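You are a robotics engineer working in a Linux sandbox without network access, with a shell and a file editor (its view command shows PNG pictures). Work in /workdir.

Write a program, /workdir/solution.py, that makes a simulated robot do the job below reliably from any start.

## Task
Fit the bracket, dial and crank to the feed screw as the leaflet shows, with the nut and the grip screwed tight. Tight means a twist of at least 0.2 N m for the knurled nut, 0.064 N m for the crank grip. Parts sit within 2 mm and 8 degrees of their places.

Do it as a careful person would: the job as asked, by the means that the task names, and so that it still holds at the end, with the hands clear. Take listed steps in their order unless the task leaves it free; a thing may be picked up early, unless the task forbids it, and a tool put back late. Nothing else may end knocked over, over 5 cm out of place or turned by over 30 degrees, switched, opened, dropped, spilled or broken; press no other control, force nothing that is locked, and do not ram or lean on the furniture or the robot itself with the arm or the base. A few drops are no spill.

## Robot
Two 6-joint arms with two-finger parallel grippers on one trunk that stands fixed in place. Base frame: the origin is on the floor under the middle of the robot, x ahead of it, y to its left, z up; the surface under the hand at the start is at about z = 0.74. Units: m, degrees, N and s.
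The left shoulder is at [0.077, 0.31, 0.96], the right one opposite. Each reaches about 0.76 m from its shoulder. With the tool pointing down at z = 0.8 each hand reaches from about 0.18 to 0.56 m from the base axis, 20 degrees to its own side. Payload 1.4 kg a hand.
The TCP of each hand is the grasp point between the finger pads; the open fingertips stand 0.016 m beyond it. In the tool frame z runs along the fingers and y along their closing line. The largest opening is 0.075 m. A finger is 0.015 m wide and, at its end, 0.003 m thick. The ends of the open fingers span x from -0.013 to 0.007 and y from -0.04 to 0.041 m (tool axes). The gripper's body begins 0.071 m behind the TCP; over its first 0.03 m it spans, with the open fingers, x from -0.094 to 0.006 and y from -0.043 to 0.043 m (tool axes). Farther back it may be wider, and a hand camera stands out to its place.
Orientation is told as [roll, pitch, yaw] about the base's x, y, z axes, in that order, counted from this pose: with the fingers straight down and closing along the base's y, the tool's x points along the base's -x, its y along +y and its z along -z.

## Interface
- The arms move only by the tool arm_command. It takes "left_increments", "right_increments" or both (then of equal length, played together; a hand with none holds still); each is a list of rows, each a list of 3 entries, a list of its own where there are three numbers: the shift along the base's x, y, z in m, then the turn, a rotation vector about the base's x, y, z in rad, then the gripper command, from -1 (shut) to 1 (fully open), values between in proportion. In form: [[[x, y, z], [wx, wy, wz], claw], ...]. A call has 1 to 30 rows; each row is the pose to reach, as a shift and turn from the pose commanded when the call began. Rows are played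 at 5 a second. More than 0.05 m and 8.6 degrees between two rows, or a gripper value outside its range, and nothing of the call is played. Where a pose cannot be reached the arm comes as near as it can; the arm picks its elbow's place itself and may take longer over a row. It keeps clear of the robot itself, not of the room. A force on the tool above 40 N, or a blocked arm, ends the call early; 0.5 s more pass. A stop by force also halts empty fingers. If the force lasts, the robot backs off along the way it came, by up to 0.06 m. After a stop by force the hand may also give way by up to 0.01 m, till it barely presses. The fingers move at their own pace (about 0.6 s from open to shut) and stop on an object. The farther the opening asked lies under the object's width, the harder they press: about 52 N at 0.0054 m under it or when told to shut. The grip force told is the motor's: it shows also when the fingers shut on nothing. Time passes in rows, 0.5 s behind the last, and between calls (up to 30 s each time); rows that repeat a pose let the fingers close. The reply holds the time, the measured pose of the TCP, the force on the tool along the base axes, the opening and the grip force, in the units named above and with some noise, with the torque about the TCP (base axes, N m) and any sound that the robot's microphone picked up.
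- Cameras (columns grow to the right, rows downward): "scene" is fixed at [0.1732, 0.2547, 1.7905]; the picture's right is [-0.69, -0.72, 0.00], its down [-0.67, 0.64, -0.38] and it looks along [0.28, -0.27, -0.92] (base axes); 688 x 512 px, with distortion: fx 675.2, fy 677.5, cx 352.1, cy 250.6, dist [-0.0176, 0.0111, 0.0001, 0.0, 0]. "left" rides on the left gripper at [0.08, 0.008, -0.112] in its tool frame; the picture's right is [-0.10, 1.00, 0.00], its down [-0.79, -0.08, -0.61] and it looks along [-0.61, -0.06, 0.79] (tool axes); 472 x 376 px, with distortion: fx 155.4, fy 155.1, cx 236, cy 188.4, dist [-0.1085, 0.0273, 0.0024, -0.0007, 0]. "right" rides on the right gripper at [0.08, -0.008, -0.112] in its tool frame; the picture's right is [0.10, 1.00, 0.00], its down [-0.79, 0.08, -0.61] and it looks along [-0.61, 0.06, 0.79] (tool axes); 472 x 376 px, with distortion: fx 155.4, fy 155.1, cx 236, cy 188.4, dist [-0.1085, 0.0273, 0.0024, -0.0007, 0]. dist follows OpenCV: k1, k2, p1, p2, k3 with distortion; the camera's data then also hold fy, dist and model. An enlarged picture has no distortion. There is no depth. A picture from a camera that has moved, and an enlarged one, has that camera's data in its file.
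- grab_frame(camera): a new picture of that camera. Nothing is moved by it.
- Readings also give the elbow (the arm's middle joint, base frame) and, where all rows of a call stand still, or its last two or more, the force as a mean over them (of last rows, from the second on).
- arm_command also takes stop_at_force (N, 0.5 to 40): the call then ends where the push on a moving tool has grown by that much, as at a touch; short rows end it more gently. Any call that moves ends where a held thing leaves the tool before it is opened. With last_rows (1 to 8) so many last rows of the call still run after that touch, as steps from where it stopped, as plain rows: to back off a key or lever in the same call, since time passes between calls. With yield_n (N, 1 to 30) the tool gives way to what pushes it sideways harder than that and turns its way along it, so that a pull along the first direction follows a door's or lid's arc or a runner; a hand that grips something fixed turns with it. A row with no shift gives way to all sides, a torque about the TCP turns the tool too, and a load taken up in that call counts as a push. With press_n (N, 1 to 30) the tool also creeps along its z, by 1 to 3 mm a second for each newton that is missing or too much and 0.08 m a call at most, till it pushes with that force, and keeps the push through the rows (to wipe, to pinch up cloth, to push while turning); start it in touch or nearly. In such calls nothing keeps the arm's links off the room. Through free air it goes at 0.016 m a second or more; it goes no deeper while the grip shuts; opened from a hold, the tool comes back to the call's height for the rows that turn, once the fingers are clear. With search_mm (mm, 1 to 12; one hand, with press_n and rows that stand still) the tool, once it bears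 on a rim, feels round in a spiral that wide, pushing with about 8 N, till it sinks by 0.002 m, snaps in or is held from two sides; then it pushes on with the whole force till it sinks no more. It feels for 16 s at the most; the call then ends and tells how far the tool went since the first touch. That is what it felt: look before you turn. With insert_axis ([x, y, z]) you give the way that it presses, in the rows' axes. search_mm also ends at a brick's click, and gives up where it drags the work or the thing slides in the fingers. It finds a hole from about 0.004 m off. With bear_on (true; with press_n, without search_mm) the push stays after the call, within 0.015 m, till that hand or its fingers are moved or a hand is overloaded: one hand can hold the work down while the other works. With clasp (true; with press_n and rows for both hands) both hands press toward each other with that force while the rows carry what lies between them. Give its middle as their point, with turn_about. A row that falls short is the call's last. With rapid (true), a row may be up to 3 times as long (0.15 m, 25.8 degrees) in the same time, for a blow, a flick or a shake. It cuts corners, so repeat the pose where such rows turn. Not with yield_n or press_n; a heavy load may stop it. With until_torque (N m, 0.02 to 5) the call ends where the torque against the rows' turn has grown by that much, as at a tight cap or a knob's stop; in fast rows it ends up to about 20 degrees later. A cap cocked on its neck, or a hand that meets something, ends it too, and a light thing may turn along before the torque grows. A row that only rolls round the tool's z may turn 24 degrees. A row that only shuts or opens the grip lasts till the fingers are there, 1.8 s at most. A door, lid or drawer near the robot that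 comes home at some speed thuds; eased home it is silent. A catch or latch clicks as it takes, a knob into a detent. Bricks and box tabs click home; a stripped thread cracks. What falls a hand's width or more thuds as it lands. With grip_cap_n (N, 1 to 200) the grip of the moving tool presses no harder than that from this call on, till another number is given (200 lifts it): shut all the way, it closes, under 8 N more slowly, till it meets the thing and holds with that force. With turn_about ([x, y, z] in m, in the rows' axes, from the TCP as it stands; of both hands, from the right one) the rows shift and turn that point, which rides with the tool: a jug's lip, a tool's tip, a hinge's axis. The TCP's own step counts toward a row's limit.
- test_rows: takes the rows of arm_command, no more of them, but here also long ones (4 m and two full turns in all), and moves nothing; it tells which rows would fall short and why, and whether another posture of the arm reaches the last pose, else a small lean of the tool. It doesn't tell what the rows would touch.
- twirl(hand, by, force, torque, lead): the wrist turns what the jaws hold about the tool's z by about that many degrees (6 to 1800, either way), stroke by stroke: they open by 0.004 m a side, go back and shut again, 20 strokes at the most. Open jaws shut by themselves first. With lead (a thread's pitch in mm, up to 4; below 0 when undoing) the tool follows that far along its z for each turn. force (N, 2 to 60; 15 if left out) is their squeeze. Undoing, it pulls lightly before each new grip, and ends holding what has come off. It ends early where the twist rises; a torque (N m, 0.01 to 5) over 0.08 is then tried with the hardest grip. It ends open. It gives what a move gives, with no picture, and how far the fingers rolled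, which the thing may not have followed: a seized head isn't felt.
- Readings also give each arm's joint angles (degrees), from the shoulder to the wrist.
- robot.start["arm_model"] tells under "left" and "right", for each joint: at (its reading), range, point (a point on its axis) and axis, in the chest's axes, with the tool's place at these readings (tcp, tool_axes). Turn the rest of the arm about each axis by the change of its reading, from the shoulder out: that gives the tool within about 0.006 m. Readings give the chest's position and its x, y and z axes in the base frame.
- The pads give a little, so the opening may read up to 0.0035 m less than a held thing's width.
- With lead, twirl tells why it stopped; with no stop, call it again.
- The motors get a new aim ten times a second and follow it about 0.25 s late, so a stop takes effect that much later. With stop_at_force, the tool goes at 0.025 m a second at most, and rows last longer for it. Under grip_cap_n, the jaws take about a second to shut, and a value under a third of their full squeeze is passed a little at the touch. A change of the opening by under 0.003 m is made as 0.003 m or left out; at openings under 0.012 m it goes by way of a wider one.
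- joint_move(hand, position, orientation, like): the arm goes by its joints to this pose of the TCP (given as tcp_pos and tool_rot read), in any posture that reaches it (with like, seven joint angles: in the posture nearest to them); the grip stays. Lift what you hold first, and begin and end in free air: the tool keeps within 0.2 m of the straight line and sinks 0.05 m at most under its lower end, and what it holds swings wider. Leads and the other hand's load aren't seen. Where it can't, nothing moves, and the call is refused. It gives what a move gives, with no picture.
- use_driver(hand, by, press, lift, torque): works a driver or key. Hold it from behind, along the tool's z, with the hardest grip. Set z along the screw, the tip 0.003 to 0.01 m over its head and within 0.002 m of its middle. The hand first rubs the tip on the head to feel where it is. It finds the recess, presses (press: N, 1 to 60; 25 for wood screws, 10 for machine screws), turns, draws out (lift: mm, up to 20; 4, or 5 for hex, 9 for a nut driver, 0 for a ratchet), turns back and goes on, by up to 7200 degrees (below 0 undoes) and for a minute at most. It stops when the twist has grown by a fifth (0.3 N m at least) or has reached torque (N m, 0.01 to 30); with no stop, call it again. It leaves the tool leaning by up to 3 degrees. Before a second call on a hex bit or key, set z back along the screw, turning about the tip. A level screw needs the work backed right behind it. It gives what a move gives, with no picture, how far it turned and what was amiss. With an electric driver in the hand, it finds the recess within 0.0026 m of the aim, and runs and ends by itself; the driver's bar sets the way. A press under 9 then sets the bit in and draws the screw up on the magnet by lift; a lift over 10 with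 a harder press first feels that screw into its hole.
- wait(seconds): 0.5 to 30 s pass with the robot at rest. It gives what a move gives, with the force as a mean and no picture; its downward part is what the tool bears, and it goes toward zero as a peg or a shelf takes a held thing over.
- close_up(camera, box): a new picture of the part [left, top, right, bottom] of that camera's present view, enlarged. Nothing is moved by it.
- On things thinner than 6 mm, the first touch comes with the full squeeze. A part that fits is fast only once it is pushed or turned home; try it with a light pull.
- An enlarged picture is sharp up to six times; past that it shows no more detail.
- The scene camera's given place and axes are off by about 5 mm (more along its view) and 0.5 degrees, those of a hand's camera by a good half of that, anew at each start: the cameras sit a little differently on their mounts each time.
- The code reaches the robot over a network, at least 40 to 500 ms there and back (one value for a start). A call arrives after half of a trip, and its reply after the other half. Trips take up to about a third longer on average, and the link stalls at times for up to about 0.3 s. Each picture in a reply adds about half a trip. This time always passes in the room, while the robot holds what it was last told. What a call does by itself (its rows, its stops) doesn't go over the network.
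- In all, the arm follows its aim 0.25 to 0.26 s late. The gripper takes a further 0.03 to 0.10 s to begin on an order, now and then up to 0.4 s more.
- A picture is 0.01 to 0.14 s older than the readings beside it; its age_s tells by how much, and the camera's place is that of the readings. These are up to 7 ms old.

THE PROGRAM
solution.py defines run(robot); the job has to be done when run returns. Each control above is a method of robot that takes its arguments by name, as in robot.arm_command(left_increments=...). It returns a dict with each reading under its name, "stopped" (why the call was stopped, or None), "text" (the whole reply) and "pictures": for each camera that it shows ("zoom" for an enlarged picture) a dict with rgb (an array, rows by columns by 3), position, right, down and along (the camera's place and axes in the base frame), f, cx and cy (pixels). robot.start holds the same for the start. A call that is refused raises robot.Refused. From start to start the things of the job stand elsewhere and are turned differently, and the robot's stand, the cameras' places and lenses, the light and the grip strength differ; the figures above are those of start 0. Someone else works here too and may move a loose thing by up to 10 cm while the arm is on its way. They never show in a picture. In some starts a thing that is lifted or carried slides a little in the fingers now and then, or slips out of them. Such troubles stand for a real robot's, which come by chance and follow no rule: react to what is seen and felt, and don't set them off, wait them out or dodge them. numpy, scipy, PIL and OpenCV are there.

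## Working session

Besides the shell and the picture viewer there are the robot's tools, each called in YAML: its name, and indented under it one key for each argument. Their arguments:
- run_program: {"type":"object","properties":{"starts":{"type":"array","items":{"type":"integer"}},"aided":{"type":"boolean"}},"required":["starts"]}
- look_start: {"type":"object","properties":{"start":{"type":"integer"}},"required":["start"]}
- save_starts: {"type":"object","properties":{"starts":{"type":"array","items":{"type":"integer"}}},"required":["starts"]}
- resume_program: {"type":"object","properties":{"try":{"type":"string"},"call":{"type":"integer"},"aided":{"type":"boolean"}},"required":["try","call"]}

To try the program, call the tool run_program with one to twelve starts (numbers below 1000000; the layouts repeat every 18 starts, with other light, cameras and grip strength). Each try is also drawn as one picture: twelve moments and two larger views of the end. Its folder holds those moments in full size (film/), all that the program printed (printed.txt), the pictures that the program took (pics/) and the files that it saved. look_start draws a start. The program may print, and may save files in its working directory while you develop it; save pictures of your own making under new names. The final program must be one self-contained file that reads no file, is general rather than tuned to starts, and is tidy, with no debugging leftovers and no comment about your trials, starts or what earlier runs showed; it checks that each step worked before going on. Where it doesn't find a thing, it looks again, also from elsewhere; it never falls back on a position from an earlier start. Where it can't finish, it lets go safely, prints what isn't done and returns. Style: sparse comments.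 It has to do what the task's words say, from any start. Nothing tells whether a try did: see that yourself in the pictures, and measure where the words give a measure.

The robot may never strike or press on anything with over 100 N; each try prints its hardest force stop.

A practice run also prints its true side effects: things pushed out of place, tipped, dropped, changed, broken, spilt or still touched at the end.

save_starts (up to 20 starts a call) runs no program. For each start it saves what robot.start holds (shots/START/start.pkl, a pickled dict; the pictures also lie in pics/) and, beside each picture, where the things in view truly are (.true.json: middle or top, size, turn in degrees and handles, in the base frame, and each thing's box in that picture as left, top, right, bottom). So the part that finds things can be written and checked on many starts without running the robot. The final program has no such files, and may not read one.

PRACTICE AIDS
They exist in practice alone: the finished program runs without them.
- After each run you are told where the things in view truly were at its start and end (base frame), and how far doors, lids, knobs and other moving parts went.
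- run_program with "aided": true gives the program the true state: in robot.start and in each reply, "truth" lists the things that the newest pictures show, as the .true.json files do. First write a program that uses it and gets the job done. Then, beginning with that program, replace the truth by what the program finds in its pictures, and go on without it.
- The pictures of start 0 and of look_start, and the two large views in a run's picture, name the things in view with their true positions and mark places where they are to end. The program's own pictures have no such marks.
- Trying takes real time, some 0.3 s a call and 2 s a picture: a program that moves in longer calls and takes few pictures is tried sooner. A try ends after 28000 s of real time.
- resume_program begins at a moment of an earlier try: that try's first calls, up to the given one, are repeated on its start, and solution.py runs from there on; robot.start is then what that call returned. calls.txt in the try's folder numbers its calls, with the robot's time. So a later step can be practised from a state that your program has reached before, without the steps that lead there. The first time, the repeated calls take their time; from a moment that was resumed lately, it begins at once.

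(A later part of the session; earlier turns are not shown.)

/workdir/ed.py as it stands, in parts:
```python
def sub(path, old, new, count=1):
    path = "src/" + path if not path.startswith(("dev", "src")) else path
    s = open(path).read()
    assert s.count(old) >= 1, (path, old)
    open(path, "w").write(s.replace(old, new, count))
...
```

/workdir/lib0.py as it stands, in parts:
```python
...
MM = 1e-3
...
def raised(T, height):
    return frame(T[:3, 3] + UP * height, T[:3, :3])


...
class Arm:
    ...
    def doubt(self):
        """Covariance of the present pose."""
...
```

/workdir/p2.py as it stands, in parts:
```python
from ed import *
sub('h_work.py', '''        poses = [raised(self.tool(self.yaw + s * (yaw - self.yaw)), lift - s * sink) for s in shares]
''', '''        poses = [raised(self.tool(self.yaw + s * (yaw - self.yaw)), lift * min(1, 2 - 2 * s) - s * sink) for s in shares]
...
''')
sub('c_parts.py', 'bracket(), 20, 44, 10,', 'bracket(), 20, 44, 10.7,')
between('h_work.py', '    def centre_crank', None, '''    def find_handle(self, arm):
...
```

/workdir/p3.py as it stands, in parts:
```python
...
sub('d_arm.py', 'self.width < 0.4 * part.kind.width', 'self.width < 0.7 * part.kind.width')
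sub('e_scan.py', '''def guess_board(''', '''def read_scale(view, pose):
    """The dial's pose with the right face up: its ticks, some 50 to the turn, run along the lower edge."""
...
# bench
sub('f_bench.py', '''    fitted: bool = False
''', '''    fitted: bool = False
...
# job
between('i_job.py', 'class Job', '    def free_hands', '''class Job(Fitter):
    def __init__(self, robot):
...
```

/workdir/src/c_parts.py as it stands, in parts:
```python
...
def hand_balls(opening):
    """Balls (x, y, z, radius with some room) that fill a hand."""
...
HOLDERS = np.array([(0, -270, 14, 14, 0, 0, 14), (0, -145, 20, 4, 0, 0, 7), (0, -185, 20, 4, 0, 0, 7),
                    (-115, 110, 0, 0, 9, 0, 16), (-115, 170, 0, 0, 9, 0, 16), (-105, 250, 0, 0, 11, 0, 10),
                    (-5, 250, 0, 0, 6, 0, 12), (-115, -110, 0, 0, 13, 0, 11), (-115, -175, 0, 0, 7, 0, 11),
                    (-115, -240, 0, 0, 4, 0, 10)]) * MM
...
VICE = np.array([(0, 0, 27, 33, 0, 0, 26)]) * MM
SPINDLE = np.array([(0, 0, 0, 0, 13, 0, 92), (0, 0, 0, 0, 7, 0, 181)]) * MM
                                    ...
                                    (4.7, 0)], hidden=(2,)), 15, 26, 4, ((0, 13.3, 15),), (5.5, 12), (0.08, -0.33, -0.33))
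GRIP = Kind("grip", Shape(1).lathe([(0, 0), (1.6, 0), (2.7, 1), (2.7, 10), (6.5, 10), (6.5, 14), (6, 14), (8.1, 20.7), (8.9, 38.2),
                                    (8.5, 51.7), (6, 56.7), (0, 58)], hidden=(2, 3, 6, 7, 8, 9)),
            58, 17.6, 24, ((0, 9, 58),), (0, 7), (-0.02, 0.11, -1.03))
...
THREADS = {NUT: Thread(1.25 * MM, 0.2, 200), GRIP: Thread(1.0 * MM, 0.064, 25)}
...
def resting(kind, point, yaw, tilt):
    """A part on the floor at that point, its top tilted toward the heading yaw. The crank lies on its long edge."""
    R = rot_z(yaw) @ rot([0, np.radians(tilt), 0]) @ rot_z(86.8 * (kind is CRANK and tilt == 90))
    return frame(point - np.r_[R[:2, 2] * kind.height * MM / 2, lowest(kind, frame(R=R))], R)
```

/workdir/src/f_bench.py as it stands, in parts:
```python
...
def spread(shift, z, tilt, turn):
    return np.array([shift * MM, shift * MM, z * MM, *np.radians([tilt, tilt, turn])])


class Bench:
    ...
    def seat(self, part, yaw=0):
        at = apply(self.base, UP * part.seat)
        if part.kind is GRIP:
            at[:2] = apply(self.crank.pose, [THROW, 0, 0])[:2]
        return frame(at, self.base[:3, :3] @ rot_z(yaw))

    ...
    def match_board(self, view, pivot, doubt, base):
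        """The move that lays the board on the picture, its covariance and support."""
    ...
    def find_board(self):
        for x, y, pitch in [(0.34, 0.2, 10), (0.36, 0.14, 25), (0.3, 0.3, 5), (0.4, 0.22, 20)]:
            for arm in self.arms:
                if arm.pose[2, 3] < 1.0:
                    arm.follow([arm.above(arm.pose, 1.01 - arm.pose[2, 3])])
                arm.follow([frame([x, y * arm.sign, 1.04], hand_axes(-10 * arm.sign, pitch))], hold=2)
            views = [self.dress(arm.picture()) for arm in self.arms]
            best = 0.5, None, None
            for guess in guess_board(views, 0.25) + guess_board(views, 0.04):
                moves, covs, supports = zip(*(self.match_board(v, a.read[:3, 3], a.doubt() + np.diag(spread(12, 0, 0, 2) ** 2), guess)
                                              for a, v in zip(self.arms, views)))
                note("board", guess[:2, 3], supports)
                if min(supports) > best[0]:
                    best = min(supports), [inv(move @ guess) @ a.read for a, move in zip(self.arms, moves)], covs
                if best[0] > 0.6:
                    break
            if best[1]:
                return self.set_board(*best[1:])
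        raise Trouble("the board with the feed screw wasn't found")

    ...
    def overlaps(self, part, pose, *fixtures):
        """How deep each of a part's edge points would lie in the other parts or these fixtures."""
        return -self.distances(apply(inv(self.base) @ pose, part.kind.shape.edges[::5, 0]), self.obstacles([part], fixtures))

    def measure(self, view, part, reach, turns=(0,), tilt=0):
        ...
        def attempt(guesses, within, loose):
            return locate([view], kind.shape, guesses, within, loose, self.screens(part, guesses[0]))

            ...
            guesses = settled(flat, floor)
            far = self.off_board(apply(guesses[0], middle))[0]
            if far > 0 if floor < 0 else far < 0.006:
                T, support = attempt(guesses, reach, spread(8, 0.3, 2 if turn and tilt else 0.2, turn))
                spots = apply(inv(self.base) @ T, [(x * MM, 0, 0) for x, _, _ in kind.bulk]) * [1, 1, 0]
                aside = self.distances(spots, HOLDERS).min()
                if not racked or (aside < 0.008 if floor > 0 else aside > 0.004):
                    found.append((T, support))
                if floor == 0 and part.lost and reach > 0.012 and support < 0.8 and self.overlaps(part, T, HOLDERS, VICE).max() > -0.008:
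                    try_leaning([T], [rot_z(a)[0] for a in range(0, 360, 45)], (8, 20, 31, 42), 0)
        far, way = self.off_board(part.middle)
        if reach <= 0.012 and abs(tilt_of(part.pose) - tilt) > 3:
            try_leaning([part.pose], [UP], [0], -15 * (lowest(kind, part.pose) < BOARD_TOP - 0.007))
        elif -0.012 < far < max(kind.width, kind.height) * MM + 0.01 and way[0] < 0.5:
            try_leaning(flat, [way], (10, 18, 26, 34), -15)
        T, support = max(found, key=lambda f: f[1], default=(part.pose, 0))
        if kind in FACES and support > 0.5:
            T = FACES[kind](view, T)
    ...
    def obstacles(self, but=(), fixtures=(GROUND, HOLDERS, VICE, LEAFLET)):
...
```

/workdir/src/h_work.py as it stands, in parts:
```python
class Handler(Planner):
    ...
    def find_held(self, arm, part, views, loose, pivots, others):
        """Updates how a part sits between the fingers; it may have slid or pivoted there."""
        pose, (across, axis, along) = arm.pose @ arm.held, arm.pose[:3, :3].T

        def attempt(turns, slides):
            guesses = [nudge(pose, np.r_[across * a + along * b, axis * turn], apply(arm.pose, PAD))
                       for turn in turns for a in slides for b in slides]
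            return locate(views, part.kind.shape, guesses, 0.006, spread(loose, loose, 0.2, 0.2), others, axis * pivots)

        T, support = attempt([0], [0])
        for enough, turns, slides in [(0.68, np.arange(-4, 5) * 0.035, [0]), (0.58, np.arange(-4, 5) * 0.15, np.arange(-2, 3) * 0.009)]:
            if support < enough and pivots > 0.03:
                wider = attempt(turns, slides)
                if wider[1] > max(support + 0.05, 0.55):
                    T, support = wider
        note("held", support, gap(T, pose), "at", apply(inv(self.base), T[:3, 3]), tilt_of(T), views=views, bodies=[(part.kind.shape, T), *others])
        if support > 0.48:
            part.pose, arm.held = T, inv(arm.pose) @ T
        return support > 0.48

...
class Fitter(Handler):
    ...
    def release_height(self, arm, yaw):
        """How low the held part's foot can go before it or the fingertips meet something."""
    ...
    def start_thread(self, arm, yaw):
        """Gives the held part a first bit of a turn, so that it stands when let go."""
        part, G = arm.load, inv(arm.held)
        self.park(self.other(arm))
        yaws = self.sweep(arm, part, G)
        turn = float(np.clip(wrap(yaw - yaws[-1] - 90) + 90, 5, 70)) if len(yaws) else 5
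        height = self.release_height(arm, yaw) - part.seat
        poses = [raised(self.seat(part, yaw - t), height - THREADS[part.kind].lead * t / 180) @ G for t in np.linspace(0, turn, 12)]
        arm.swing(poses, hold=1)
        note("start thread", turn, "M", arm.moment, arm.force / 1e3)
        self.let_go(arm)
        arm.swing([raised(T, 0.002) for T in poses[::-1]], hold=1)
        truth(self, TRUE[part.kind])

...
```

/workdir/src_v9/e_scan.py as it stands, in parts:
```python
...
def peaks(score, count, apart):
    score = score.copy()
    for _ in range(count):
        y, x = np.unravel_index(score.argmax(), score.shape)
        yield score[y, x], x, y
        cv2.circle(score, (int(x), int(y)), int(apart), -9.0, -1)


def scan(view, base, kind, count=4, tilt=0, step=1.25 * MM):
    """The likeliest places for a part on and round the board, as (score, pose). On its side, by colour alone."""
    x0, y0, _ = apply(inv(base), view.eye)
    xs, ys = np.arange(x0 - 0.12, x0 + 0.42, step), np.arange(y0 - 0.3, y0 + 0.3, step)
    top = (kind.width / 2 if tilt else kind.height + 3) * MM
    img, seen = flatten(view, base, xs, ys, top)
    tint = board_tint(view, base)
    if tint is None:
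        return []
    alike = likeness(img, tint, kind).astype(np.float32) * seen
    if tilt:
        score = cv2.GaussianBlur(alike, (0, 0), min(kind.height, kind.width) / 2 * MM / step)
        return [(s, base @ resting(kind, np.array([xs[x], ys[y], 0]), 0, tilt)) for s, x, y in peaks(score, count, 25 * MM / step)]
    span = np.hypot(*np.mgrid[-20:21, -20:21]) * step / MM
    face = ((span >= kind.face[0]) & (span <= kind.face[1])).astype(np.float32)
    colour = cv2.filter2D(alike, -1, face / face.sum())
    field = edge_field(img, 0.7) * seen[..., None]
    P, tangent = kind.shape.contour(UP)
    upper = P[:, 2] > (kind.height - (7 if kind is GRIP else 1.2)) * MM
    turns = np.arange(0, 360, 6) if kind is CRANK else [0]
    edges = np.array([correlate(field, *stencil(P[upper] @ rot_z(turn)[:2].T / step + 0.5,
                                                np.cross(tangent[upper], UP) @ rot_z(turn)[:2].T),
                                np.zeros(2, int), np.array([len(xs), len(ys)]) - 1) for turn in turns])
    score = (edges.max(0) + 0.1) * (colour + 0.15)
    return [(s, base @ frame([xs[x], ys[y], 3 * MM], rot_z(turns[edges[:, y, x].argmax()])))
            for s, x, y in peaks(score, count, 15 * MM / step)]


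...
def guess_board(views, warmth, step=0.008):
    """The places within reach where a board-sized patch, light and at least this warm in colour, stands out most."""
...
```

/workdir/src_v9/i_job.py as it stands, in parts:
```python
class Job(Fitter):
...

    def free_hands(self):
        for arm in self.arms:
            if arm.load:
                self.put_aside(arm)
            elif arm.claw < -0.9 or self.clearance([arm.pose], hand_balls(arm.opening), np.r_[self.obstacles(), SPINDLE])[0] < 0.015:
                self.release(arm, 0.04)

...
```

```bash
cd /workdir && python - <<'E'
from ed import *
sub("c_parts.py","""(6.5, 14), (6, 14), (8.1, 20.7), (8.9, 38.2),
                                    (8.5, 51.7)""","""(6.5, 14), (6, 14), (8.1, 20.7),
                                    (8.9, 38.2), (8.5, 51.7)""")
sub("e_scan.py","""        return [(s, base @ resting(kind, np.array([xs[x], ys[y], 0]), 0, tilt)) for s, x, y in peaks(score, count, 25 * MM / step)]""",
"""        return [(s, base @ resting(kind, np.array([xs[x], ys[y], 0]), 0, tilt))
                for s, x, y in peaks(score, count, 25 * MM / step)]""")
sub("f_bench.py","""            best = 0.5, None, None
            for guess in guess_board(views, 0.25) + guess_board(views, 0.04):
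                moves, covs, supports = zip(*(self.match_board(v, a.read[:3, 3], a.doubt() + np.diag(spread(12, 0, 0, 2) ** 2), guess)
""","""            best, loose = (0.5, None, None), np.diag(spread(12, 0, 0, 2) ** 2)
            for guess in guess_board(views, 0.25) + guess_board(views, 0.04):
                moves, covs, supports = zip(*(self.match_board(v, a.read[:3, 3], a.doubt() + loose, guess)
""")
sub("f_bench.py","""                if floor == 0 and part.lost and reach > 0.012 and support < 0.8 and self.overlaps(part, T, HOLDERS, VICE).max() > -0.008:
""","""                doubtful = floor == 0 and part.lost and reach > 0.012 and support < 0.8
                if doubtful and self.overlaps(part, T, HOLDERS, VICE).max() > -0.008:
""")
sub("h_work.py","""        for enough, turns, slides in [(0.68, np.arange(-4, 5) * 0.035, [0]), (0.58, np.arange(-4, 5) * 0.15, np.arange(-2, 3) * 0.009)]:
            if support < enough and pivots > 0.03:
                wider = attempt(turns, slides)
""","""        for enough, step, slides in [(0.68, 0.035, [0]), (0.58, 0.15, np.arange(-2, 3) * 0.009)]:
            if support < enough and pivots > 0.03:
                wider = attempt(np.arange(-4, 5) * step, slides)
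""")
sub("h_work.py","""        height = self.release_height(arm, yaw) - part.seat
        poses = [raised(self.seat(part, yaw - t), height - THREADS[part.kind].lead * t / 180) @ G for t in np.linspace(0, turn, 12)]
""","""        height, lead = self.release_height(arm, yaw) - part.seat, THREADS[part.kind].lead
        poses = [raised(self.seat(part, yaw - t), height - lead * t / 180) @ G for t in np.linspace(0, turn, 12)]
""")
sub("i_job.py","""    def free_hands(self):
        for arm in self.arms:
""","""    def free_hands(self):
        for arm in self.arms:
            around = np.r_[self.obstacles(), SPINDLE]
""")
sub("i_job.py","hand_balls(arm.opening), np.r_[self.obstacles(), SPINDLE])[0] < 0.015","hand_balls(arm.opening), around)[0] < 0.015")
E
cat src/i_job.py; grep -n "def obstacles" -A14 src/*.py
```

```text
class Job(Fitter):
    def __init__(self, robot):
        super().__init__(robot)
        self.crank_face = "up"      # both faces look alike, so it is "unknown" after a fall, and may prove "down"

    def prepare(self):
        self.find_board()
        for arm in self.arms:
            self.calibrate(arm)
        self.survey(self.parts)

    def advance(self, part):
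        """One step with a part: onto the screw, down its thread, right way up, or to a handier place."""
        trial = part.kind is GRIP and self.crank_face == "unknown"
        if part.kind in THREADS and self.threaded(part) and not trial:
            return self.screw_down(part)
        plan = self.choose(part)
        note("PLAN", part.kind.name, "ferry" if plan.ferry else "", plan.arm.side, plan.merit, "pitch", tilt_of(plan.grasp @ frame(R=TOOL_DOWN)), heading_of(part.pose @ plan.grasp))
        arm = plan.arm
        self.take(arm, part, plan.grasp)
        if part is self.crank and self.crank_face == "down":
            self.lift_off(arm)
            arm.held, self.crank_face = arm.held @ overturned(CRANK), "unknown"
            self.hand_over(arm)
        elif plan.target is None:
            self.hand_over(arm)
        elif plan.ferry:
            self.set_down(arm, plan.target)
        elif trial:
            self.crank_face = "up" if self.try_thread(arm) else "down"
            self.crank.fitted, self.crank.lost = False, True
            self.put_aside(arm)
        else:
            self.slide_on(arm, plan.target)

    def free_hands(self):
        for arm in self.arms:
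            around = np.r_[self.obstacles(), SPINDLE]
            if arm.load:
                self.put_aside(arm)
            elif arm.claw < -0.9 or self.clearance([arm.pose], hand_balls(arm.opening), around)[0] < 0.015:
                self.release(arm, 0.04)

    def search(self, part):
        """Finds a part anew: on the screw if it was last near there, else round where it was."""
        near, seat = self.base[:3, 3] if part.pose is None else part.pose[:3, 3], self.seat(part)
        if part.pose is not None and norm((near - seat[:3, 3])[:2]) < 0.02 and near[2] > seat[2, 3] - 0.01:
            part.pose = raised(self.seat(part, yaw_of(part.pose)), min(near[2] - BOARD_TOP, entry(part) - 0.005) - part.seat)
            try:
                return self.check_seat(part, self.arms)
            except Lost:
                pass
        part.pose, part.lost = None, True
        self.survey([part], near)
        if part.pose is None and part.doubted:
            part.doubted, part.tries = (), part.tries + 5
            self.survey([part], near)
        if part.pose is None:
            raise Lost(f"the {part.kind.name} wasn't found")
        if part is self.crank and part.home is not None and norm(gap(part.pose, part.home) * [1, 1, 3, 0, 0, 0.04]) > 0.016:
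            self.crank_face = "unknown"

    def due(self):
        """The part to work on: the next in the leaflet's order, or the grip to try a fallen crank with."""
        if self.crank.fitted and self.crank_face == "unknown":
            return self.parts[-1]
        return next((p for p in self.parts if not p.fitted), None)

    def assemble(self):
        trouble = None
        while part := self.due():
            part.tries += 1
            if part.tries > 16:
                raise trouble or Trouble(f"the {part.kind.name} doesn't sit in its place")
            try:
                checkpoint(self, f"p{self.parts.index(part)}_{part.tries}")
                if trouble:
                    self.free_hands()
                if part.lost or part.pose is None:
                    self.search(part)
                    part.lost, trouble = False, None
                if part is self.crank and self.crank_face == "down":
                    part.fitted = False
                if not part.fitted:
                    self.advance(part)
                trouble = None
            except (Trouble, self.robot.Refused) as e:
                note("TROUBLE", type(e).__name__, e)
                truth(self, TRUE[part.kind])
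                if isinstance(e, Lost) and part.pose is None:
                    raise
                part.lost = part.lost or isinstance(e, Lost) or trouble is not None
                trouble = e
                raise_in_dev(self)

    def finish(self):
        for again in (False, True):
            try:
                return self.centre_crank()
            except (Trouble, self.robot.Refused) as trouble:
                note("TROUBLE", trouble)
                if again:
                    raise Trouble(f"the crank isn't straight on its square, as {trouble}")
                self.free_hands()

    def withdraw(self):
        if self.base is not None:
            self.free_hands()
            for arm in self.arms:
                self.park(arm)


def run(robot):
    job = Job(Counted(robot))
    try:
        job.prepare()
        job.assemble()
        job.finish()
    except (Trouble, robot.Refused) as trouble:
        print(f"Stopped: {trouble}. Not fitted:", ", ".join(p.kind.name for p in job.parts if not p.fitted) or "none")
        note("GAVE UP", trouble)
    try:
        job.withdraw()
    except (Trouble, robot.Refused) as trouble:
        print(f"The hands aren't quite clear: {trouble}")
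src/f_bench.py:294:    def obstacles(self, but=(), fixtures=(GROUND, HOLDERS, VICE, LEAFLET)):
src/f_bench.py-295-        back, rows = inv(self.base), []
src/f_bench.py-296-        for p in self.parts:
src/f_bench.py-297-            if p.pose is None or p in but:
src/f_bench.py-298-                continue
src/f_bench.py-299-            T = back @ p.pose
src/f_bench.py-300-            if tilt_of(T) < 45:
src/f_bench.py-301-                rows += [(*apply(T, [x * MM, 0, 0])[:2], 0, 0, r * MM, T[2, 3],
src/f_bench.py-302-                          apply(T, [x * MM, 0, top * MM])[2] + r * MM * norm(T[2, :2])) for x, r, top in p.kind.bulk]
src/f_bench.py-303-            else:
src/f_bench.py-304-                P, mid = apply(back, p.corners(0)), apply(back, p.middle)[:2]
src/f_bench.py-305-                rows.append((*mid, 0, 0, np.linalg.norm(P[:, :2] - mid, axis=1).max(), P[:, 2].min(), P[:, 2].max()))
src/f_bench.py-306-        rows += [(*apply(back, [x, y, 0])[:2], a, b, r, z0 - BOARD_TOP, z1 - BOARD_TOP)
src/f_bench.py-307-                 for x, y, a, b, r, z0, z1 in TRUNK]
src/f_bench.py-308-        return np.concatenate([rows, *fixtures])
```

```bash
cd /workdir && python clean.py solution.py && python -c "import solution" && rm -rf src_v10 && cp -r src src_v10 && cp solution.py clean_v10.py
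```

```text
once []
2367 lines; long: 0
```

run_program:
  starts: [300,301,302,303,304,305,306,307,308,309,310,311]

```text
start 300: the program ran to its end; ended at 1821 s after 1035 calls; force stops 0; side effects: none; picture: runs/067_start300/film.png
truly, at the start (base frame, m): thrust race middle [0.365, 0.075, 0.766], turned -90.0 degrees; thrust race middle [0.365, 0.135, 0.766], turned -90.0 degrees; screw bracket middle [0.537, 0.079, 0.765], turned -177.0 degrees; dial hub middle [0.405, 0.285, 0.768], turned -80.0 degrees; graduated dial middle [0.375, 0.215, 0.764], turned -90.0 degrees; fibre washer middle [0.365, -0.145, 0.764], turned -90.0 degrees; crank arm middle [0.48, -0.199, 0.768], turned -90.0 degrees; black washer middle [0.365, -0.21, 0.764], turned -90.0 degrees; knurled nut middle [0.307, 0.02, 0.762], turned -23.0 degrees; crank grip middle [0.48, -0.305, 0.788], turned -90.0 degrees; feed screw middle [0.48, -0.035, 0.845], turned -90.0 degrees; feed screw board middle [0.445, -0.035, 0.758], turned -90.0 degrees
truly, at the end (base frame, m): thrust race middle [0.48, -0.036, 0.851], turned -110.0 degrees; thrust race middle [0.48, -0.035, 0.876], turned -102.0 degrees; screw bracket middle [0.48, -0.035, 0.866], turned 89.0 degrees; dial hub middle [0.48, -0.035, 0.894], turned -121.0 degrees; graduated dial middle [0.479, -0.035, 0.893], turned -122.0 degrees; fibre washer middle [0.479, -0.035, 0.904], turned -91.0 degrees; crank arm middle [0.48, -0.049, 0.913], turned -91.0 degrees; black washer middle [0.48, -0.035, 0.921], turned -74.0 degrees; knurled nut middle [0.48, -0.035, 0.93], turned -119.0 degrees; crank grip middle [0.48, -0.079, 0.938], turned -15.0 degrees

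start 301: the program ran to its end; ended at 1759 s after 1020 calls; force stops 0; side effects: none; picture: runs/067_start301/film.png
truly, at the start (base frame, m): thrust race middle [0.415, 0.075, 0.766], turned -90.0 degrees; thrust race middle [0.415, 0.135, 0.766], turned -90.0 degrees; screw bracket middle [0.561, 0.115, 0.765], turned 139.0 degrees; dial hub middle [0.586, 0.272, 0.768], turned -50.0 degrees; graduated dial middle [0.455, 0.283, 0.764], turned 78.0 degrees; fibre washer middle [0.415, -0.145, 0.764], turned -90.0 degrees; crank arm middle [0.53, -0.199, 0.768], turned -90.0 degrees; black washer middle [0.415, -0.21, 0.764], turned -90.0 degrees; knurled nut middle [0.461, -0.367, 0.763], turned -1.0 degrees; crank grip middle [0.53, -0.305, 0.788], turned -90.0 degrees; feed screw middle [0.53, -0.035, 0.845], turned -90.0 degrees; feed screw board middle [0.495, -0.035, 0.758], turned -90.0 degrees
truly, at the end (base frame, m): thrust race middle [0.53, -0.035, 0.851], turned -102.0 degrees; thrust race middle [0.529, -0.035, 0.876], turned -112.0 degrees; screw bracket middle [0.529, -0.035, 0.866], turned 89.0 degrees; dial hub middle [0.53, -0.035, 0.894], turned -91.0 degrees; graduated dial middle [0.529, -0.035, 0.893], turned 37.0 degrees; fibre washer middle [0.529, -0.035, 0.904], turned -82.0 degrees; crank arm middle [0.529, -0.049, 0.913], turned -91.0 degrees; black washer middle [0.53, -0.035, 0.921], turned -74.0 degrees; knurled nut middle [0.53, -0.035, 0.93], turned -50.0 degrees; crank grip middle [0.529, -0.079, 0.938], turned -15.0 degrees

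start 302: the program ran to its end; ended at 1656 s after 977 calls; force stops 0; side effects: none; picture: runs/067_start302/film.png
truly, at the start (base frame, m): thrust race middle [0.365, 0.175, 0.766], turned -90.0 degrees; thrust race middle [0.365, 0.235, 0.766], turned -90.0 degrees; screw bracket middle [0.559, 0.353, 0.765], turned -46.0 degrees; dial hub middle [0.439, 0.358, 0.768], turned 146.0 degrees; graduated dial middle [0.375, 0.315, 0.764], turned -90.0 degrees; fibre washer middle [0.365, -0.045, 0.764], turned -90.0 degrees; crank arm middle [0.48, -0.098, 0.768], turned -90.0 degrees; black washer middle [0.365, -0.11, 0.764], turned -90.0 degrees; knurled nut middle [0.421, -0.114, 0.763], turned 117.0 degrees; crank grip middle [0.48, -0.205, 0.788], turned -90.0 degrees; feed screw middle [0.48, 0.065, 0.845], turned -90.0 degrees; feed screw board middle [0.445, 0.065, 0.758], turned -90.0 degrees
truly, at the end (base frame, m): thrust race middle [0.48, 0.064, 0.851], turned -115.0 degrees; thrust race middle [0.48, 0.065, 0.876], turned -120.0 degrees; screw bracket middle [0.48, 0.065, 0.866], turned -92.0 degrees; dial hub middle [0.48, 0.065, 0.894], turned 96.0 degrees; graduated dial middle [0.48, 0.065, 0.893], turned -120.0 degrees; fibre washer middle [0.48, 0.065, 0.904], turned -100.0 degrees; crank arm middle [0.479, 0.051, 0.913], turned -91.0 degrees; black washer middle [0.48, 0.065, 0.921], turned -91.0 degrees; knurled nut middle [0.479, 0.065, 0.93], turned 54.0 degrees; crank grip middle [0.479, 0.021, 0.938], turned -24.0 degrees

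start 303: the program ran to its end; ended at 1676 s after 1029 calls; force stops 0; side effects: none; picture: runs/067_start303/film.png
truly, at the start (base frame, m): thrust race middle [0.415, 0.125, 0.766], turned -90.0 degrees; thrust race middle [0.415, 0.185, 0.766], turned -90.0 degrees; screw bracket middle [0.501, 0.137, 0.765], turned 89.0 degrees; dial hub middle [0.564, 0.316, 0.768], turned 175.0 degrees; graduated dial middle [0.455, 0.325, 0.764], turned 162.0 degrees; fibre washer middle [0.415, -0.095, 0.764], turned -90.0 degrees; crank arm middle [0.53, -0.149, 0.768], turned -90.0 degrees; black washer middle [0.415, -0.16, 0.764], turned -90.0 degrees; knurled nut middle [0.526, -0.304, 0.763], turned 12.0 degrees; crank grip middle [0.53, -0.255, 0.788], turned -90.0 degrees; feed screw middle [0.53, 0.015, 0.845], turned -90.0 degrees; feed screw board middle [0.495, 0.015, 0.758], turned -90.0 degrees
truly, at the end (base frame, m): thrust race middle [0.53, 0.014, 0.851], turned -111.0 degrees; thrust race middle [0.53, 0.014, 0.876], turned -112.0 degrees; screw bracket middle [0.529, 0.015, 0.866], turned 89.0 degrees; dial hub middle [0.529, 0.015, 0.894], turned 133.0 degrees; graduated dial middle [0.529, 0.015, 0.893], turned 119.0 degrees; fibre washer middle [0.529, 0.015, 0.904], turned -92.0 degrees; crank arm middle [0.529, 0.001, 0.913], turned -92.0 degrees; black washer middle [0.53, 0.015, 0.921], turned -83.0 degrees; knurled nut middle [0.529, 0.015, 0.93], turned -38.0 degrees; crank grip middle [0.528, -0.029, 0.938], turned -26.0 degrees

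start 304: the program ran to its end; ended at 1723 s after 1044 calls; force stops 0; side effects: none; picture: runs/067_start304/film.png
truly, at the start (base frame, m): thrust race middle [0.415, 0.175, 0.766], turned -90.0 degrees; thrust race middle [0.415, 0.235, 0.766], turned -90.0 degrees; screw bracket middle [0.341, 0.2, 0.759], turned 120.0 degrees; dial hub middle [0.573, 0.318, 0.768], turned 104.0 degrees; graduated dial middle [0.416, 0.375, 0.764], turned 24.0 degrees; fibre washer middle [0.415, -0.045, 0.764], turned -90.0 degrees; crank arm middle [0.53, -0.099, 0.768], turned -90.0 degrees; black washer middle [0.415, -0.11, 0.764], turned -90.0 degrees; knurled nut middle [0.595, -0.041, 0.763], turned 52.0 degrees; crank grip middle [0.53, -0.205, 0.788], turned -90.0 degrees; feed screw middle [0.53, 0.065, 0.845], turned -90.0 degrees; feed screw board middle [0.495, 0.065, 0.758], turned -90.0 degrees
truly, at the end (base frame, m): screw bracket middle [0.53, 0.065, 0.866], turned 89.0 degrees; graduated dial middle [0.529, 0.065, 0.893], turned -27.0 degrees; fibre washer middle [0.53, 0.065, 0.904], turned -91.0 degrees; crank arm middle [0.53, 0.051, 0.913], turned -90.0 degrees; black washer middle [0.53, 0.065, 0.921], turned -81.0 degrees; knurled nut middle [0.53, 0.064, 0.93], turned -42.0 degrees; crank grip middle [0.53, 0.02, 0.938], turned -23.0 degrees

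start 305: the program ran to its end; ended at 1589 s after 987 calls; force stops 0; side effects: none; picture: runs/067_start305/film.png
truly, at the start (base frame, m): thrust race middle [0.365, 0.125, 0.766], turned -90.0 degrees; thrust race middle [0.365, 0.185, 0.766], turned -90.0 degrees; screw bracket middle [0.289, 0.012, 0.761], turned -178.0 degrees; dial hub middle [0.412, 0.357, 0.768], turned -13.0 degrees; graduated dial middle [0.501, 0.294, 0.764], turned -61.0 degrees; fibre washer middle [0.365, -0.095, 0.764], turned -90.0 degrees; crank arm middle [0.48, -0.149, 0.768], turned -90.0 degrees; black washer middle [0.365, -0.16, 0.764], turned -90.0 degrees; knurled nut middle [0.574, -0.165, 0.763], turned 148.0 degrees; crank grip middle [0.48, -0.255, 0.788], turned -90.0 degrees; feed screw middle [0.48, 0.015, 0.845], turned -90.0 degrees; feed screw board middle [0.445, 0.015, 0.758], turned -90.0 degrees
truly, at the end (base frame, m): thrust race middle [0.48, 0.015, 0.851], turned -101.0 degrees; thrust race middle [0.48, 0.015, 0.876], turned -112.0 degrees; screw bracket middle [0.48, 0.015, 0.866], turned 89.0 degrees; dial hub middle [0.48, 0.015, 0.894], turned -64.0 degrees; graduated dial middle [0.479, 0.015, 0.893], turned -103.0 degrees; fibre washer middle [0.479, 0.015, 0.904], turned -81.0 degrees; crank arm middle [0.479, 0.001, 0.913], turned -92.0 degrees; black washer middle [0.48, 0.015, 0.921], turned -76.0 degrees; knurled nut middle [0.48, 0.015, 0.93], turned 77.0 degrees; crank grip middle [0.478, -0.029, 0.938], turned -25.0 degrees

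start 306: the program ran to its end; ended at 1743 s after 977 calls; force stops 0; side effects: none; picture: runs/067_start306/film.png
truly, at the start (base frame, m): thrust race middle [0.365, 0.025, 0.766], turned -90.0 degrees; thrust race middle [0.365, 0.085, 0.766], turned -90.0 degrees; screw bracket middle [0.44, 0.041, 0.765], turned 139.0 degrees; dial hub middle [0.365, 0.239, 0.768], turned -8.0 degrees; graduated dial middle [0.541, 0.21, 0.764], turned -85.0 degrees; fibre washer middle [0.365, -0.195, 0.764], turned -90.0 degrees; crank arm middle [0.48, -0.249, 0.768], turned -90.0 degrees; black washer middle [0.365, -0.26, 0.764], turned -90.0 degrees; knurled nut middle [0.556, -0.176, 0.763], turned -171.0 degrees; crank grip middle [0.48, -0.355, 0.788], turned -90.0 degrees; feed screw middle [0.48, -0.085, 0.845], turned -90.0 degrees; feed screw board middle [0.445, -0.085, 0.758], turned -90.0 degrees
truly, at the end (base frame, m): thrust race middle [0.48, -0.085, 0.851], turned -91.0 degrees; thrust race middle [0.48, -0.085, 0.876], turned -113.0 degrees; screw bracket middle [0.48, -0.085, 0.866], turned 89.0 degrees; dial hub middle [0.48, -0.085, 0.894], turned -40.0 degrees; graduated dial middle [0.479, -0.085, 0.893], turned -117.0 degrees; fibre washer middle [0.479, -0.085, 0.904], turned -139.0 degrees; crank arm middle [0.48, -0.099, 0.913], turned -92.0 degrees; black washer middle [0.48, -0.085, 0.921], turned -75.0 degrees; knurled nut middle [0.48, -0.085, 0.93], turned 123.0 degrees; crank grip middle [0.479, -0.129, 0.938], turned -5.0 degrees

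start 307: the program ran to its end; ended at 974 s after 835 calls; force stops 0; side effects: none; picture: runs/067_start307/film.png
truly, at the start (base frame, m): thrust race middle [0.365, 0.225, 0.766], turned -90.0 degrees; thrust race middle [0.365, 0.285, 0.766], turned -90.0 degrees; screw bracket middle [0.513, 0.219, 0.765], turned 124.0 degrees; dial hub middle [0.477, 0.41, 0.768], turned 99.0 degrees; graduated dial middle [0.399, 0.424, 0.764], turned -19.0 degrees; fibre washer middle [0.365, 0.005, 0.764], turned -90.0 degrees; crank arm middle [0.48, -0.048, 0.768], turned -90.0 degrees; black washer middle [0.365, -0.06, 0.764], turned -90.0 degrees; knurled nut middle [0.269, -0.056, 0.747], turned 57.0 degrees; crank grip middle [0.48, -0.155, 0.788], turned -90.0 degrees; feed screw middle [0.48, 0.115, 0.845], turned -90.0 degrees; feed screw board middle [0.445, 0.115, 0.758], turned -90.0 degrees
truly, at the end (base frame, m): thrust race middle [0.48, 0.115, 0.876], turned -130.0 degrees; screw bracket middle [0.48, 0.115, 0.866], turned 89.0 degrees; dial hub middle [0.48, 0.115, 0.894], turned 41.0 degrees; graduated dial middle [0.479, 0.116, 0.894], turned -79.0 degrees; fibre washer middle [0.479, 0.116, 0.905], turned -88.0 degrees; crank arm middle [0.466, 0.113, 0.923], turned -169.0 degrees; black washer middle [0.365, -0.06, 0.764], turned -90.0 degrees; knurled nut middle [0.269, -0.056, 0.747], turned 57.0 degrees; crank grip middle [0.48, -0.155, 0.788], turned -90.0 degrees; feed screw middle [0.48, 0.115, 0.845], turned -90.0 degrees; feed screw board middle [0.445, 0.115, 0.758], turned -90.0 degrees
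Stopped: no hand can take the crank where it lies. Not fitted: crank, black washer, nut, grip

start 308: the program ran to its end; ended at 1615 s after 970 calls; force stops 0; side effects: none; picture: runs/067_start308/film.png
truly, at the start (base frame, m): thrust race middle [0.415, 0.075, 0.766], turned -90.0 degrees; thrust race middle [0.415, 0.135, 0.766], turned -90.0 degrees; screw bracket middle [0.375, 0.254, 0.765], turned 32.0 degrees; dial hub middle [0.488, 0.185, 0.768], turned -91.0 degrees; graduated dial middle [0.512, 0.283, 0.764], turned -72.0 degrees; fibre washer middle [0.415, -0.145, 0.764], turned -90.0 degrees; crank arm middle [0.53, -0.199, 0.768], turned -90.0 degrees; black washer middle [0.415, -0.21, 0.764], turned -90.0 degrees; knurled nut middle [0.575, -0.221, 0.763], turned -163.0 degrees; crank grip middle [0.53, -0.305, 0.788], turned -90.0 degrees; feed screw middle [0.53, -0.035, 0.845], turned -90.0 degrees; feed screw board middle [0.495, -0.035, 0.758], turned -90.0 degrees
truly, at the end (base frame, m): thrust race middle [0.53, -0.036, 0.876], turned -100.0 degrees; thrust race middle [0.529, -0.035, 0.851], turned -112.0 degrees; screw bracket middle [0.53, -0.035, 0.866], turned 90.0 degrees; dial hub middle [0.53, -0.035, 0.894], turned -129.0 degrees; graduated dial middle [0.529, -0.035, 0.893], turned -115.0 degrees; fibre washer middle [0.529, -0.035, 0.904], turned -81.0 degrees; crank arm middle [0.53, -0.049, 0.913], turned -91.0 degrees; black washer middle [0.53, -0.035, 0.921], turned -75.0 degrees; knurled nut middle [0.53, -0.036, 0.93], turned 134.0 degrees; crank grip middle [0.529, -0.079, 0.938], turned -16.0 degrees

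start 309: the program ran to its end; ended at 2314 s after 1244 calls; force stops 0; side effects: none; picture: runs/067_start309/film.png
truly, at the start (base frame, m): thrust race middle [0.415, 0.025, 0.766], turned -90.0 degrees; thrust race middle [0.415, 0.085, 0.766], turned -90.0 degrees; screw bracket middle [0.596, 0.159, 0.765], turned 15.0 degrees; dial hub middle [0.435, 0.239, 0.768], turned -86.0 degrees; graduated dial middle [0.569, 0.253, 0.764], turned 137.0 degrees; fibre washer middle [0.415, -0.195, 0.764], turned -90.0 degrees; crank arm middle [0.53, -0.249, 0.768], turned -90.0 degrees; black washer middle [0.415, -0.26, 0.764], turned -90.0 degrees; knurled nut middle [0.627, -0.343, 0.763], turned -45.0 degrees; crank grip middle [0.53, -0.355, 0.788], turned -90.0 degrees
truly, at the end (base frame, m): thrust race middle [0.53, -0.085, 0.876], turned -100.0 degrees; thrust race middle [0.53, -0.085, 0.851], turned -110.0 degrees; screw bracket middle [0.53, -0.085, 0.866], turned -93.0 degrees; dial hub middle [0.53, -0.085, 0.894], turned -118.0 degrees; graduated dial middle [0.53, -0.085, 0.893], turned 116.0 degrees; fibre washer middle [0.53, -0.085, 0.904], turned -76.0 degrees; crank arm middle [0.53, -0.099, 0.913], turned -91.0 degrees; black washer middle [0.53, -0.085, 0.921], turned -71.0 degrees; knurled nut middle [0.53, -0.085, 0.93], turned -85.0 degrees; crank grip middle [0.529, -0.129, 0.938], turned -3.0 degrees

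start 310: the program ran to its end; ended at 1652 s after 952 calls; force stops 0; side effects: none; picture: runs/067_start310/film.png
truly, at the start (base frame, m): thrust race middle [0.365, 0.025, 0.766], turned -90.0 degrees; thrust race middle [0.365, 0.085, 0.766], turned -90.0 degrees; screw bracket middle [0.309, 0.186, 0.765], turned -103.0 degrees; dial hub middle [0.513, 0.225, 0.768], turned 5.0 degrees; graduated dial middle [0.391, 0.219, 0.764], turned 1.0 degrees; fibre washer middle [0.365, -0.195, 0.764], turned -90.0 degrees; crank arm middle [0.48, -0.249, 0.768], turned -90.0 degrees; black washer middle [0.365, -0.26, 0.764], turned -90.0 degrees; knurled nut middle [0.328, -0.062, 0.763], turned -170.0 degrees; crank grip middle [0.48, -0.355, 0.788], turned -90.0 degrees; feed screw middle [0.48, -0.085, 0.845], turned -90.0 degrees; feed screw board middle [0.445, -0.085, 0.758], turned -90.0 degrees
truly, at the end (base frame, m): thrust race middle [0.48, -0.085, 0.851], turned -90.0 degrees; thrust race middle [0.48, -0.085, 0.876], turned -110.0 degrees; screw bracket middle [0.48, -0.085, 0.866], turned -91.0 degrees; dial hub middle [0.48, -0.085, 0.894], turned -25.0 degrees; graduated dial middle [0.479, -0.085, 0.893], turned -27.0 degrees; fibre washer middle [0.479, -0.085, 0.904], turned -79.0 degrees; crank arm middle [0.48, -0.098, 0.913], turned -91.0 degrees; black washer middle [0.48, -0.085, 0.921], turned -73.0 degrees; knurled nut middle [0.48, -0.085, 0.93], turned 107.0 degrees; crank grip middle [0.479, -0.129, 0.938], turned -4.0 degrees

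start 311: the program ran to its end; ended at 1992 s after 1112 calls; force stops 0; side effects: none; picture: runs/067_start311/film.png
truly, at the start (base frame, m): thrust race middle [0.465, 0.125, 0.766], turned -90.0 degrees; thrust race middle [0.465, 0.185, 0.766], turned -90.0 degrees; screw bracket middle [0.439, 0.032, 0.765], turned 53.0 degrees; dial hub middle [0.626, 0.231, 0.768], turned -4.0 degrees; graduated dial middle [0.472, 0.302, 0.764], turned 38.0 degrees; fibre washer middle [0.465, -0.095, 0.764], turned -90.0 degrees; crank arm middle [0.58, -0.149, 0.768], turned -90.0 degrees; black washer middle [0.465, -0.16, 0.764], turned -90.0 degrees; knurled nut middle [0.434, -0.309, 0.763], turned 101.0 degrees; crank grip middle [0.58, -0.255, 0.788], turned -90.0 degrees; feed screw middle [0.58, 0.015, 0.845], turned -90.0 degrees; feed screw board middle [0.545, 0.015, 0.758], turned -90.0 degrees
truly, at the end (base frame, m): thrust race middle [0.58, 0.015, 0.851], turned -101.0 degrees; thrust race middle [0.579, 0.015, 0.876], turned -111.0 degrees; screw bracket middle [0.58, 0.015, 0.866], turned 90.0 degrees; dial hub middle [0.58, 0.015, 0.894], turned -45.0 degrees; graduated dial middle [0.58, 0.016, 0.893], turned 47.0 degrees; fibre washer middle [0.58, 0.016, 0.904], turned -82.0 degrees; crank arm middle [0.58, 0.002, 0.913], turned -90.0 degrees; black washer middle [0.58, 0.016, 0.921], turned -72.0 degrees; knurled nut middle [0.579, 0.015, 0.93], turned 37.0 degrees; crank grip middle [0.58, -0.029, 0.938], turned -57.0 degrees
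```

```bash
cd /workdir && ls runs/067_start307 | head; ls runs/067_start307/pics | wc -l; tail -n 130 runs/067_start307/calls.txt | cut -c1-150 | awk 'NR%3==0'
```

```text
calls.txt
film
film.png
pics
printed.txt
solution.py
946
708 841.4 s arm_command
711 843.6 s close_up
714 849.5 s arm_command
717 853.5 s close_up
720 855.0 s close_up
723 855.7 s close_up
726 860.2 s close_up
729 864.0 s grab_frame
732 866.6 s close_up
735 869.6 s grab_frame
738 871.5 s close_up
741 874.5 s grab_frame
744 878.5 s arm_command
747 880.1 s close_up
750 882.2 s close_up
753 885.7 s grab_frame
756 887.4 s close_up
759 888.1 s close_up
762 891.3 s grab_frame
765 893.1 s close_up
768 895.1 s close_up
771 898.2 s grab_frame
774 900.6 s close_up
777 904.2 s arm_command
780 909.0 s arm_command
783 910.5 s close_up
786 914.9 s arm_command
789 916.7 s close_up
792 920.2 s arm_command
795 921.7 s close_up
798 923.1 s close_up
801 927.2 s close_up
804 928.6 s close_up
807 933.3 s arm_command
810 939.6 s close_up
813 940.5 s close_up
816 946.3 s arm_command
819 950.5 s close_up
822 951.2 s close_up
825 954.7 s arm_command
828 961.2 s close_up
831 969.2 s grab_frame
834 970.9 s close_up
```

View /workdir/runs/067_start307/film.png

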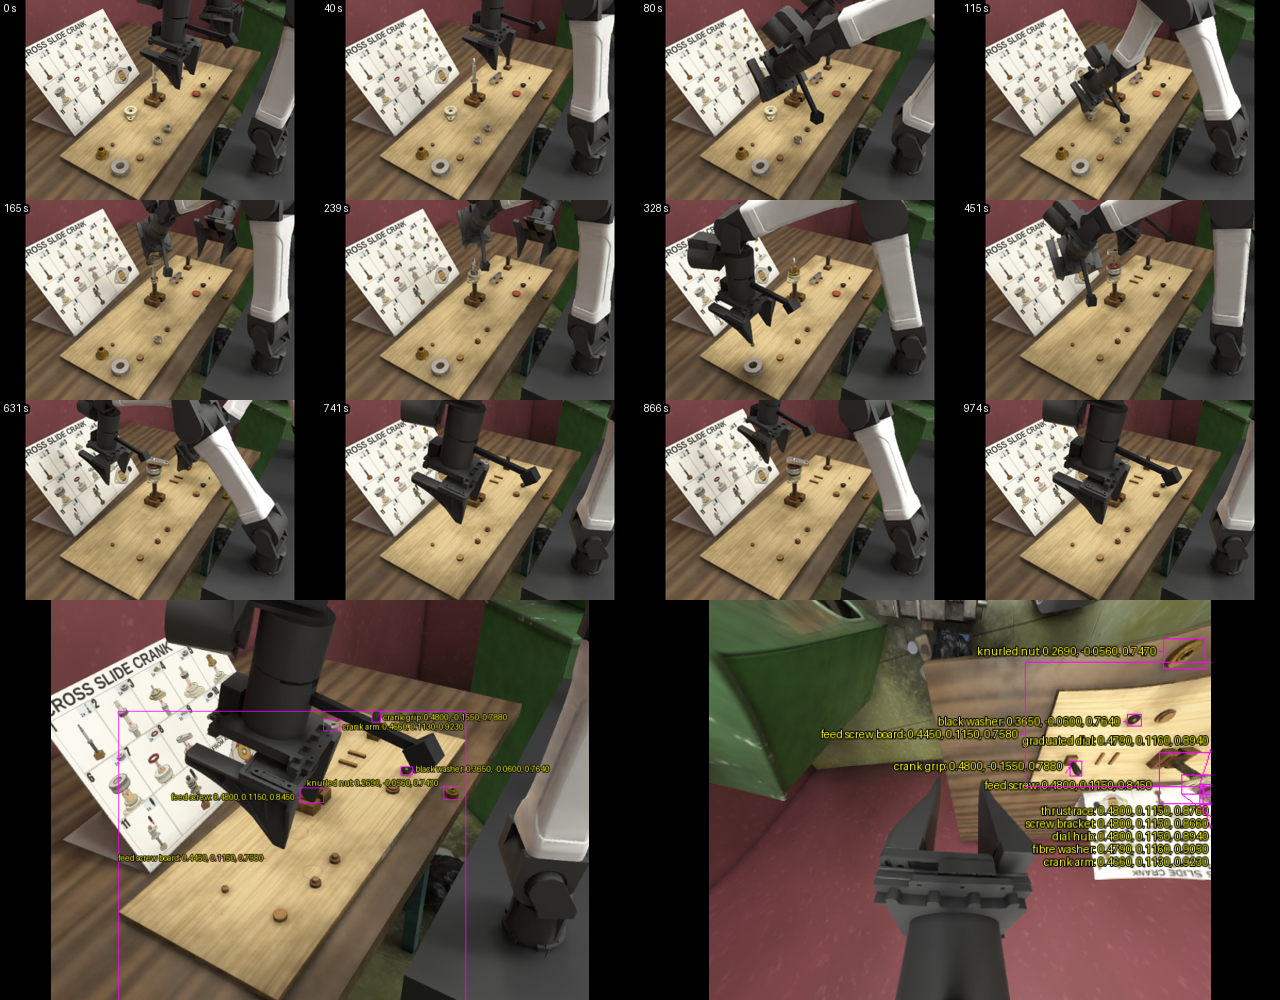

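```bash
cd /workdir && awk '$2>470 && $2<680' runs/067_start307/calls.txt | awk '{printf "%s:%s:%s ", $1,$2,substr($4,1,5)}' | fold -w 200; echo; ls runs/067_start307/pics | grep png | sed -n '200,330p' | tr '\n' ' '
```

```text
429:471.1:close 430:471.2:close 431:479.4:arm_c 432:482.8:arm_c 433:482.9:grab_ 434:484.1:close 435:484.3:close 436:484.6:close 437:484.9:close 438:487.2:arm_c 439:487.3:grab_ 440:488.6:close 441:488.
8:close 442:489.1:close 443:494.2:arm_c 444:499.4:arm_c 445:499.5:grab_ 446:500.8:close 447:506.2:arm_c 448:510.0:arm_c 449:510.1:grab_ 450:511.4:close 451:514.7:arm_c 452:519.7:arm_c 453:519.8:grab_ 
454:520.1:close 455:521.3:arm_c 456:523.2:arm_c 457:526.9:arm_c 458:529.7:arm_c 459:529.8:grab_ 460:533.3:arm_c 461:533.4:grab_ 462:534.6:close 463:537.8:arm_c 464:537.9:grab_ 465:539.1:close 466:539.
5:close 467:539.8:close 468:540.1:close 469:540.4:close 470:540.6:close 471:543.3:arm_c 472:543.3:grab_ 473:544.6:close 474:549.3:arm_c 475:552.9:arm_c 476:552.9:grab_ 477:554.2:close 478:554.6:close 
479:554.9:close 480:558.3:arm_c 481:558.3:grab_ 482:559.6:close 483:560.0:close 484:560.7:close 485:563.8:arm_c 486:563.8:grab_ 487:565.1:close 488:566.0:close 489:566.2:close 490:566.5:close 491:566.
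8:close 492:570.4:arm_c 493:575.4:arm_c 494:575.4:grab_ 495:576.7:close 496:577.0:close 497:577.3:close 498:577.6:close 499:577.9:close 500:578.2:close 501:581.2:arm_c 502:581.2:grab_ 503:582.5:close 
504:588.0:arm_c 505:592.0:arm_c 506:592.1:grab_ 507:593.3:close 508:593.7:close 509:594.6:close 510:594.8:close 511:599.7:arm_c 512:604.7:arm_c 513:604.8:grab_ 514:606.0:close 515:606.3:close 516:606.
7:close 517:607.0:close 518:607.3:close 519:607.6:close 520:610.6:arm_c 521:610.6:grab_ 522:611.9:close 523:612.1:close 524:617.7:arm_c 525:621.5:arm_c 526:621.5:grab_ 527:622.8:close 528:623.1:close 
529:624.9:arm_c 530:630.5:arm_c 531:630.6:grab_ 532:630.7:close 533:634.7:arm_c 534:637.7:arm_c 535:637.7:grab_ 536:639.1:close 537:639.3:close 538:639.6:close 539:639.9:close 540:640.2:close 541:640.
5:close 542:640.8:close 543:642.4:arm_c 544:642.5:grab_ 545:643.7:close 546:644.0:close 547:644.3:close 548:644.7:close 549:645.1:close 550:645.4:close 551:645.7:close 552:648.3:arm_c 553:648.4:grab_ 
554:649.7:close 555:649.9:close 556:654.7:arm_c 557:658.5:arm_c 558:658.5:grab_ 559:659.7:close 560:660.0:close 561:660.2:close 562:660.5:close 563:660.8:close 564:663.7:arm_c 565:663.7:grab_ 566:665.
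0:close 567:665.3:close 568:665.7:close 569:669.1:arm_c 570:669.1:grab_ 571:670.4:close 572:671.2:close 573:671.5:close 574:671.7:close 575:672.0:close 576:675.6:arm_c 
533_zoom.png 534_zoom.png 535_zoom.png 536_zoom.png 537_zoom.png 540_right.png 541_zoom.png 542_zoom.png 543_zoom.png 544_zoom.png 545_zoom.png 546_zoom.png 548_right.png 549_zoom.png 552_left.png 553_zoom.png 554_zoom.png 556_zoom.png 557_zoom.png 560_right.png 561_zoom.png 562_zoom.png 563_zoom.png 564_zoom.png 565_zoom.png 566_zoom.png 568_right.png 569_zoom.png 570_zoom.png 573_left.png 574_zoom.png 575_zoom.png 579_right.png 580_zoom.png 583_right.png 584_zoom.png 585_zoom.png 586_zoom.png 587_zoom.png 588_zoom.png 589_zoom.png 590_zoom.png 592_right.png 593_zoom.png 594_zoom.png 595_zoom.png 596_zoom.png 597_zoom.png 598_zoom.png 599_zoom.png 601_right.png 602_zoom.png 603_zoom.png 606_left.png 607_zoom.png 608_zoom.png 609_zoom.png 610_zoom.png 611_zoom.png 613_left.png 615_zoom.png 616_zoom.png 617_zoom.png 619_left.png 620_zoom.png 621_zoom.png 622_zoom.png 623_zoom.png 624_zoom.png 627_right.png 628_zoom.png 629_zoom.png 630_zoom.png 631_zoom.png 632_zoom.png 633_zoom.png 635_right.png 636_zoom.png 637_zoom.png 638_zoom.png 639_zoom.png 642_left.png 643_zoom.png 646_left.png 647_zoom.png 649_left.png 650_zoom.png 651_zoom.png 652_zoom.png 653_zoom.png 654_zoom.png 655_zoom.png 657_left.png 658_zoom.png 659_zoom.png 660_zoom.png 661_zoom.png 663_left.png 664_zoom.png 665_zoom.png 666_zoom.png 668_left.png 669_zoom.png 670_zoom.png 671_zoom.png 672_zoom.png 674_left.png 675_zoom.png 676_zoom.png 677_zoom.png 678_zoom.png 679_zoom.png 681_left.png 682_zoom.png 683_zoom.png 684_zoom.png 685_zoom.png 686_zoom.png 687_zoom.png 688_zoom.png 692_right.png 693_zoom.png 694_zoom.png 695_zoom.png 696_zoom.png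 697_zoom.png 698_zoom.png 701_left.png 702_zoom.png 703_zoom.png 704_zoom.png 
```

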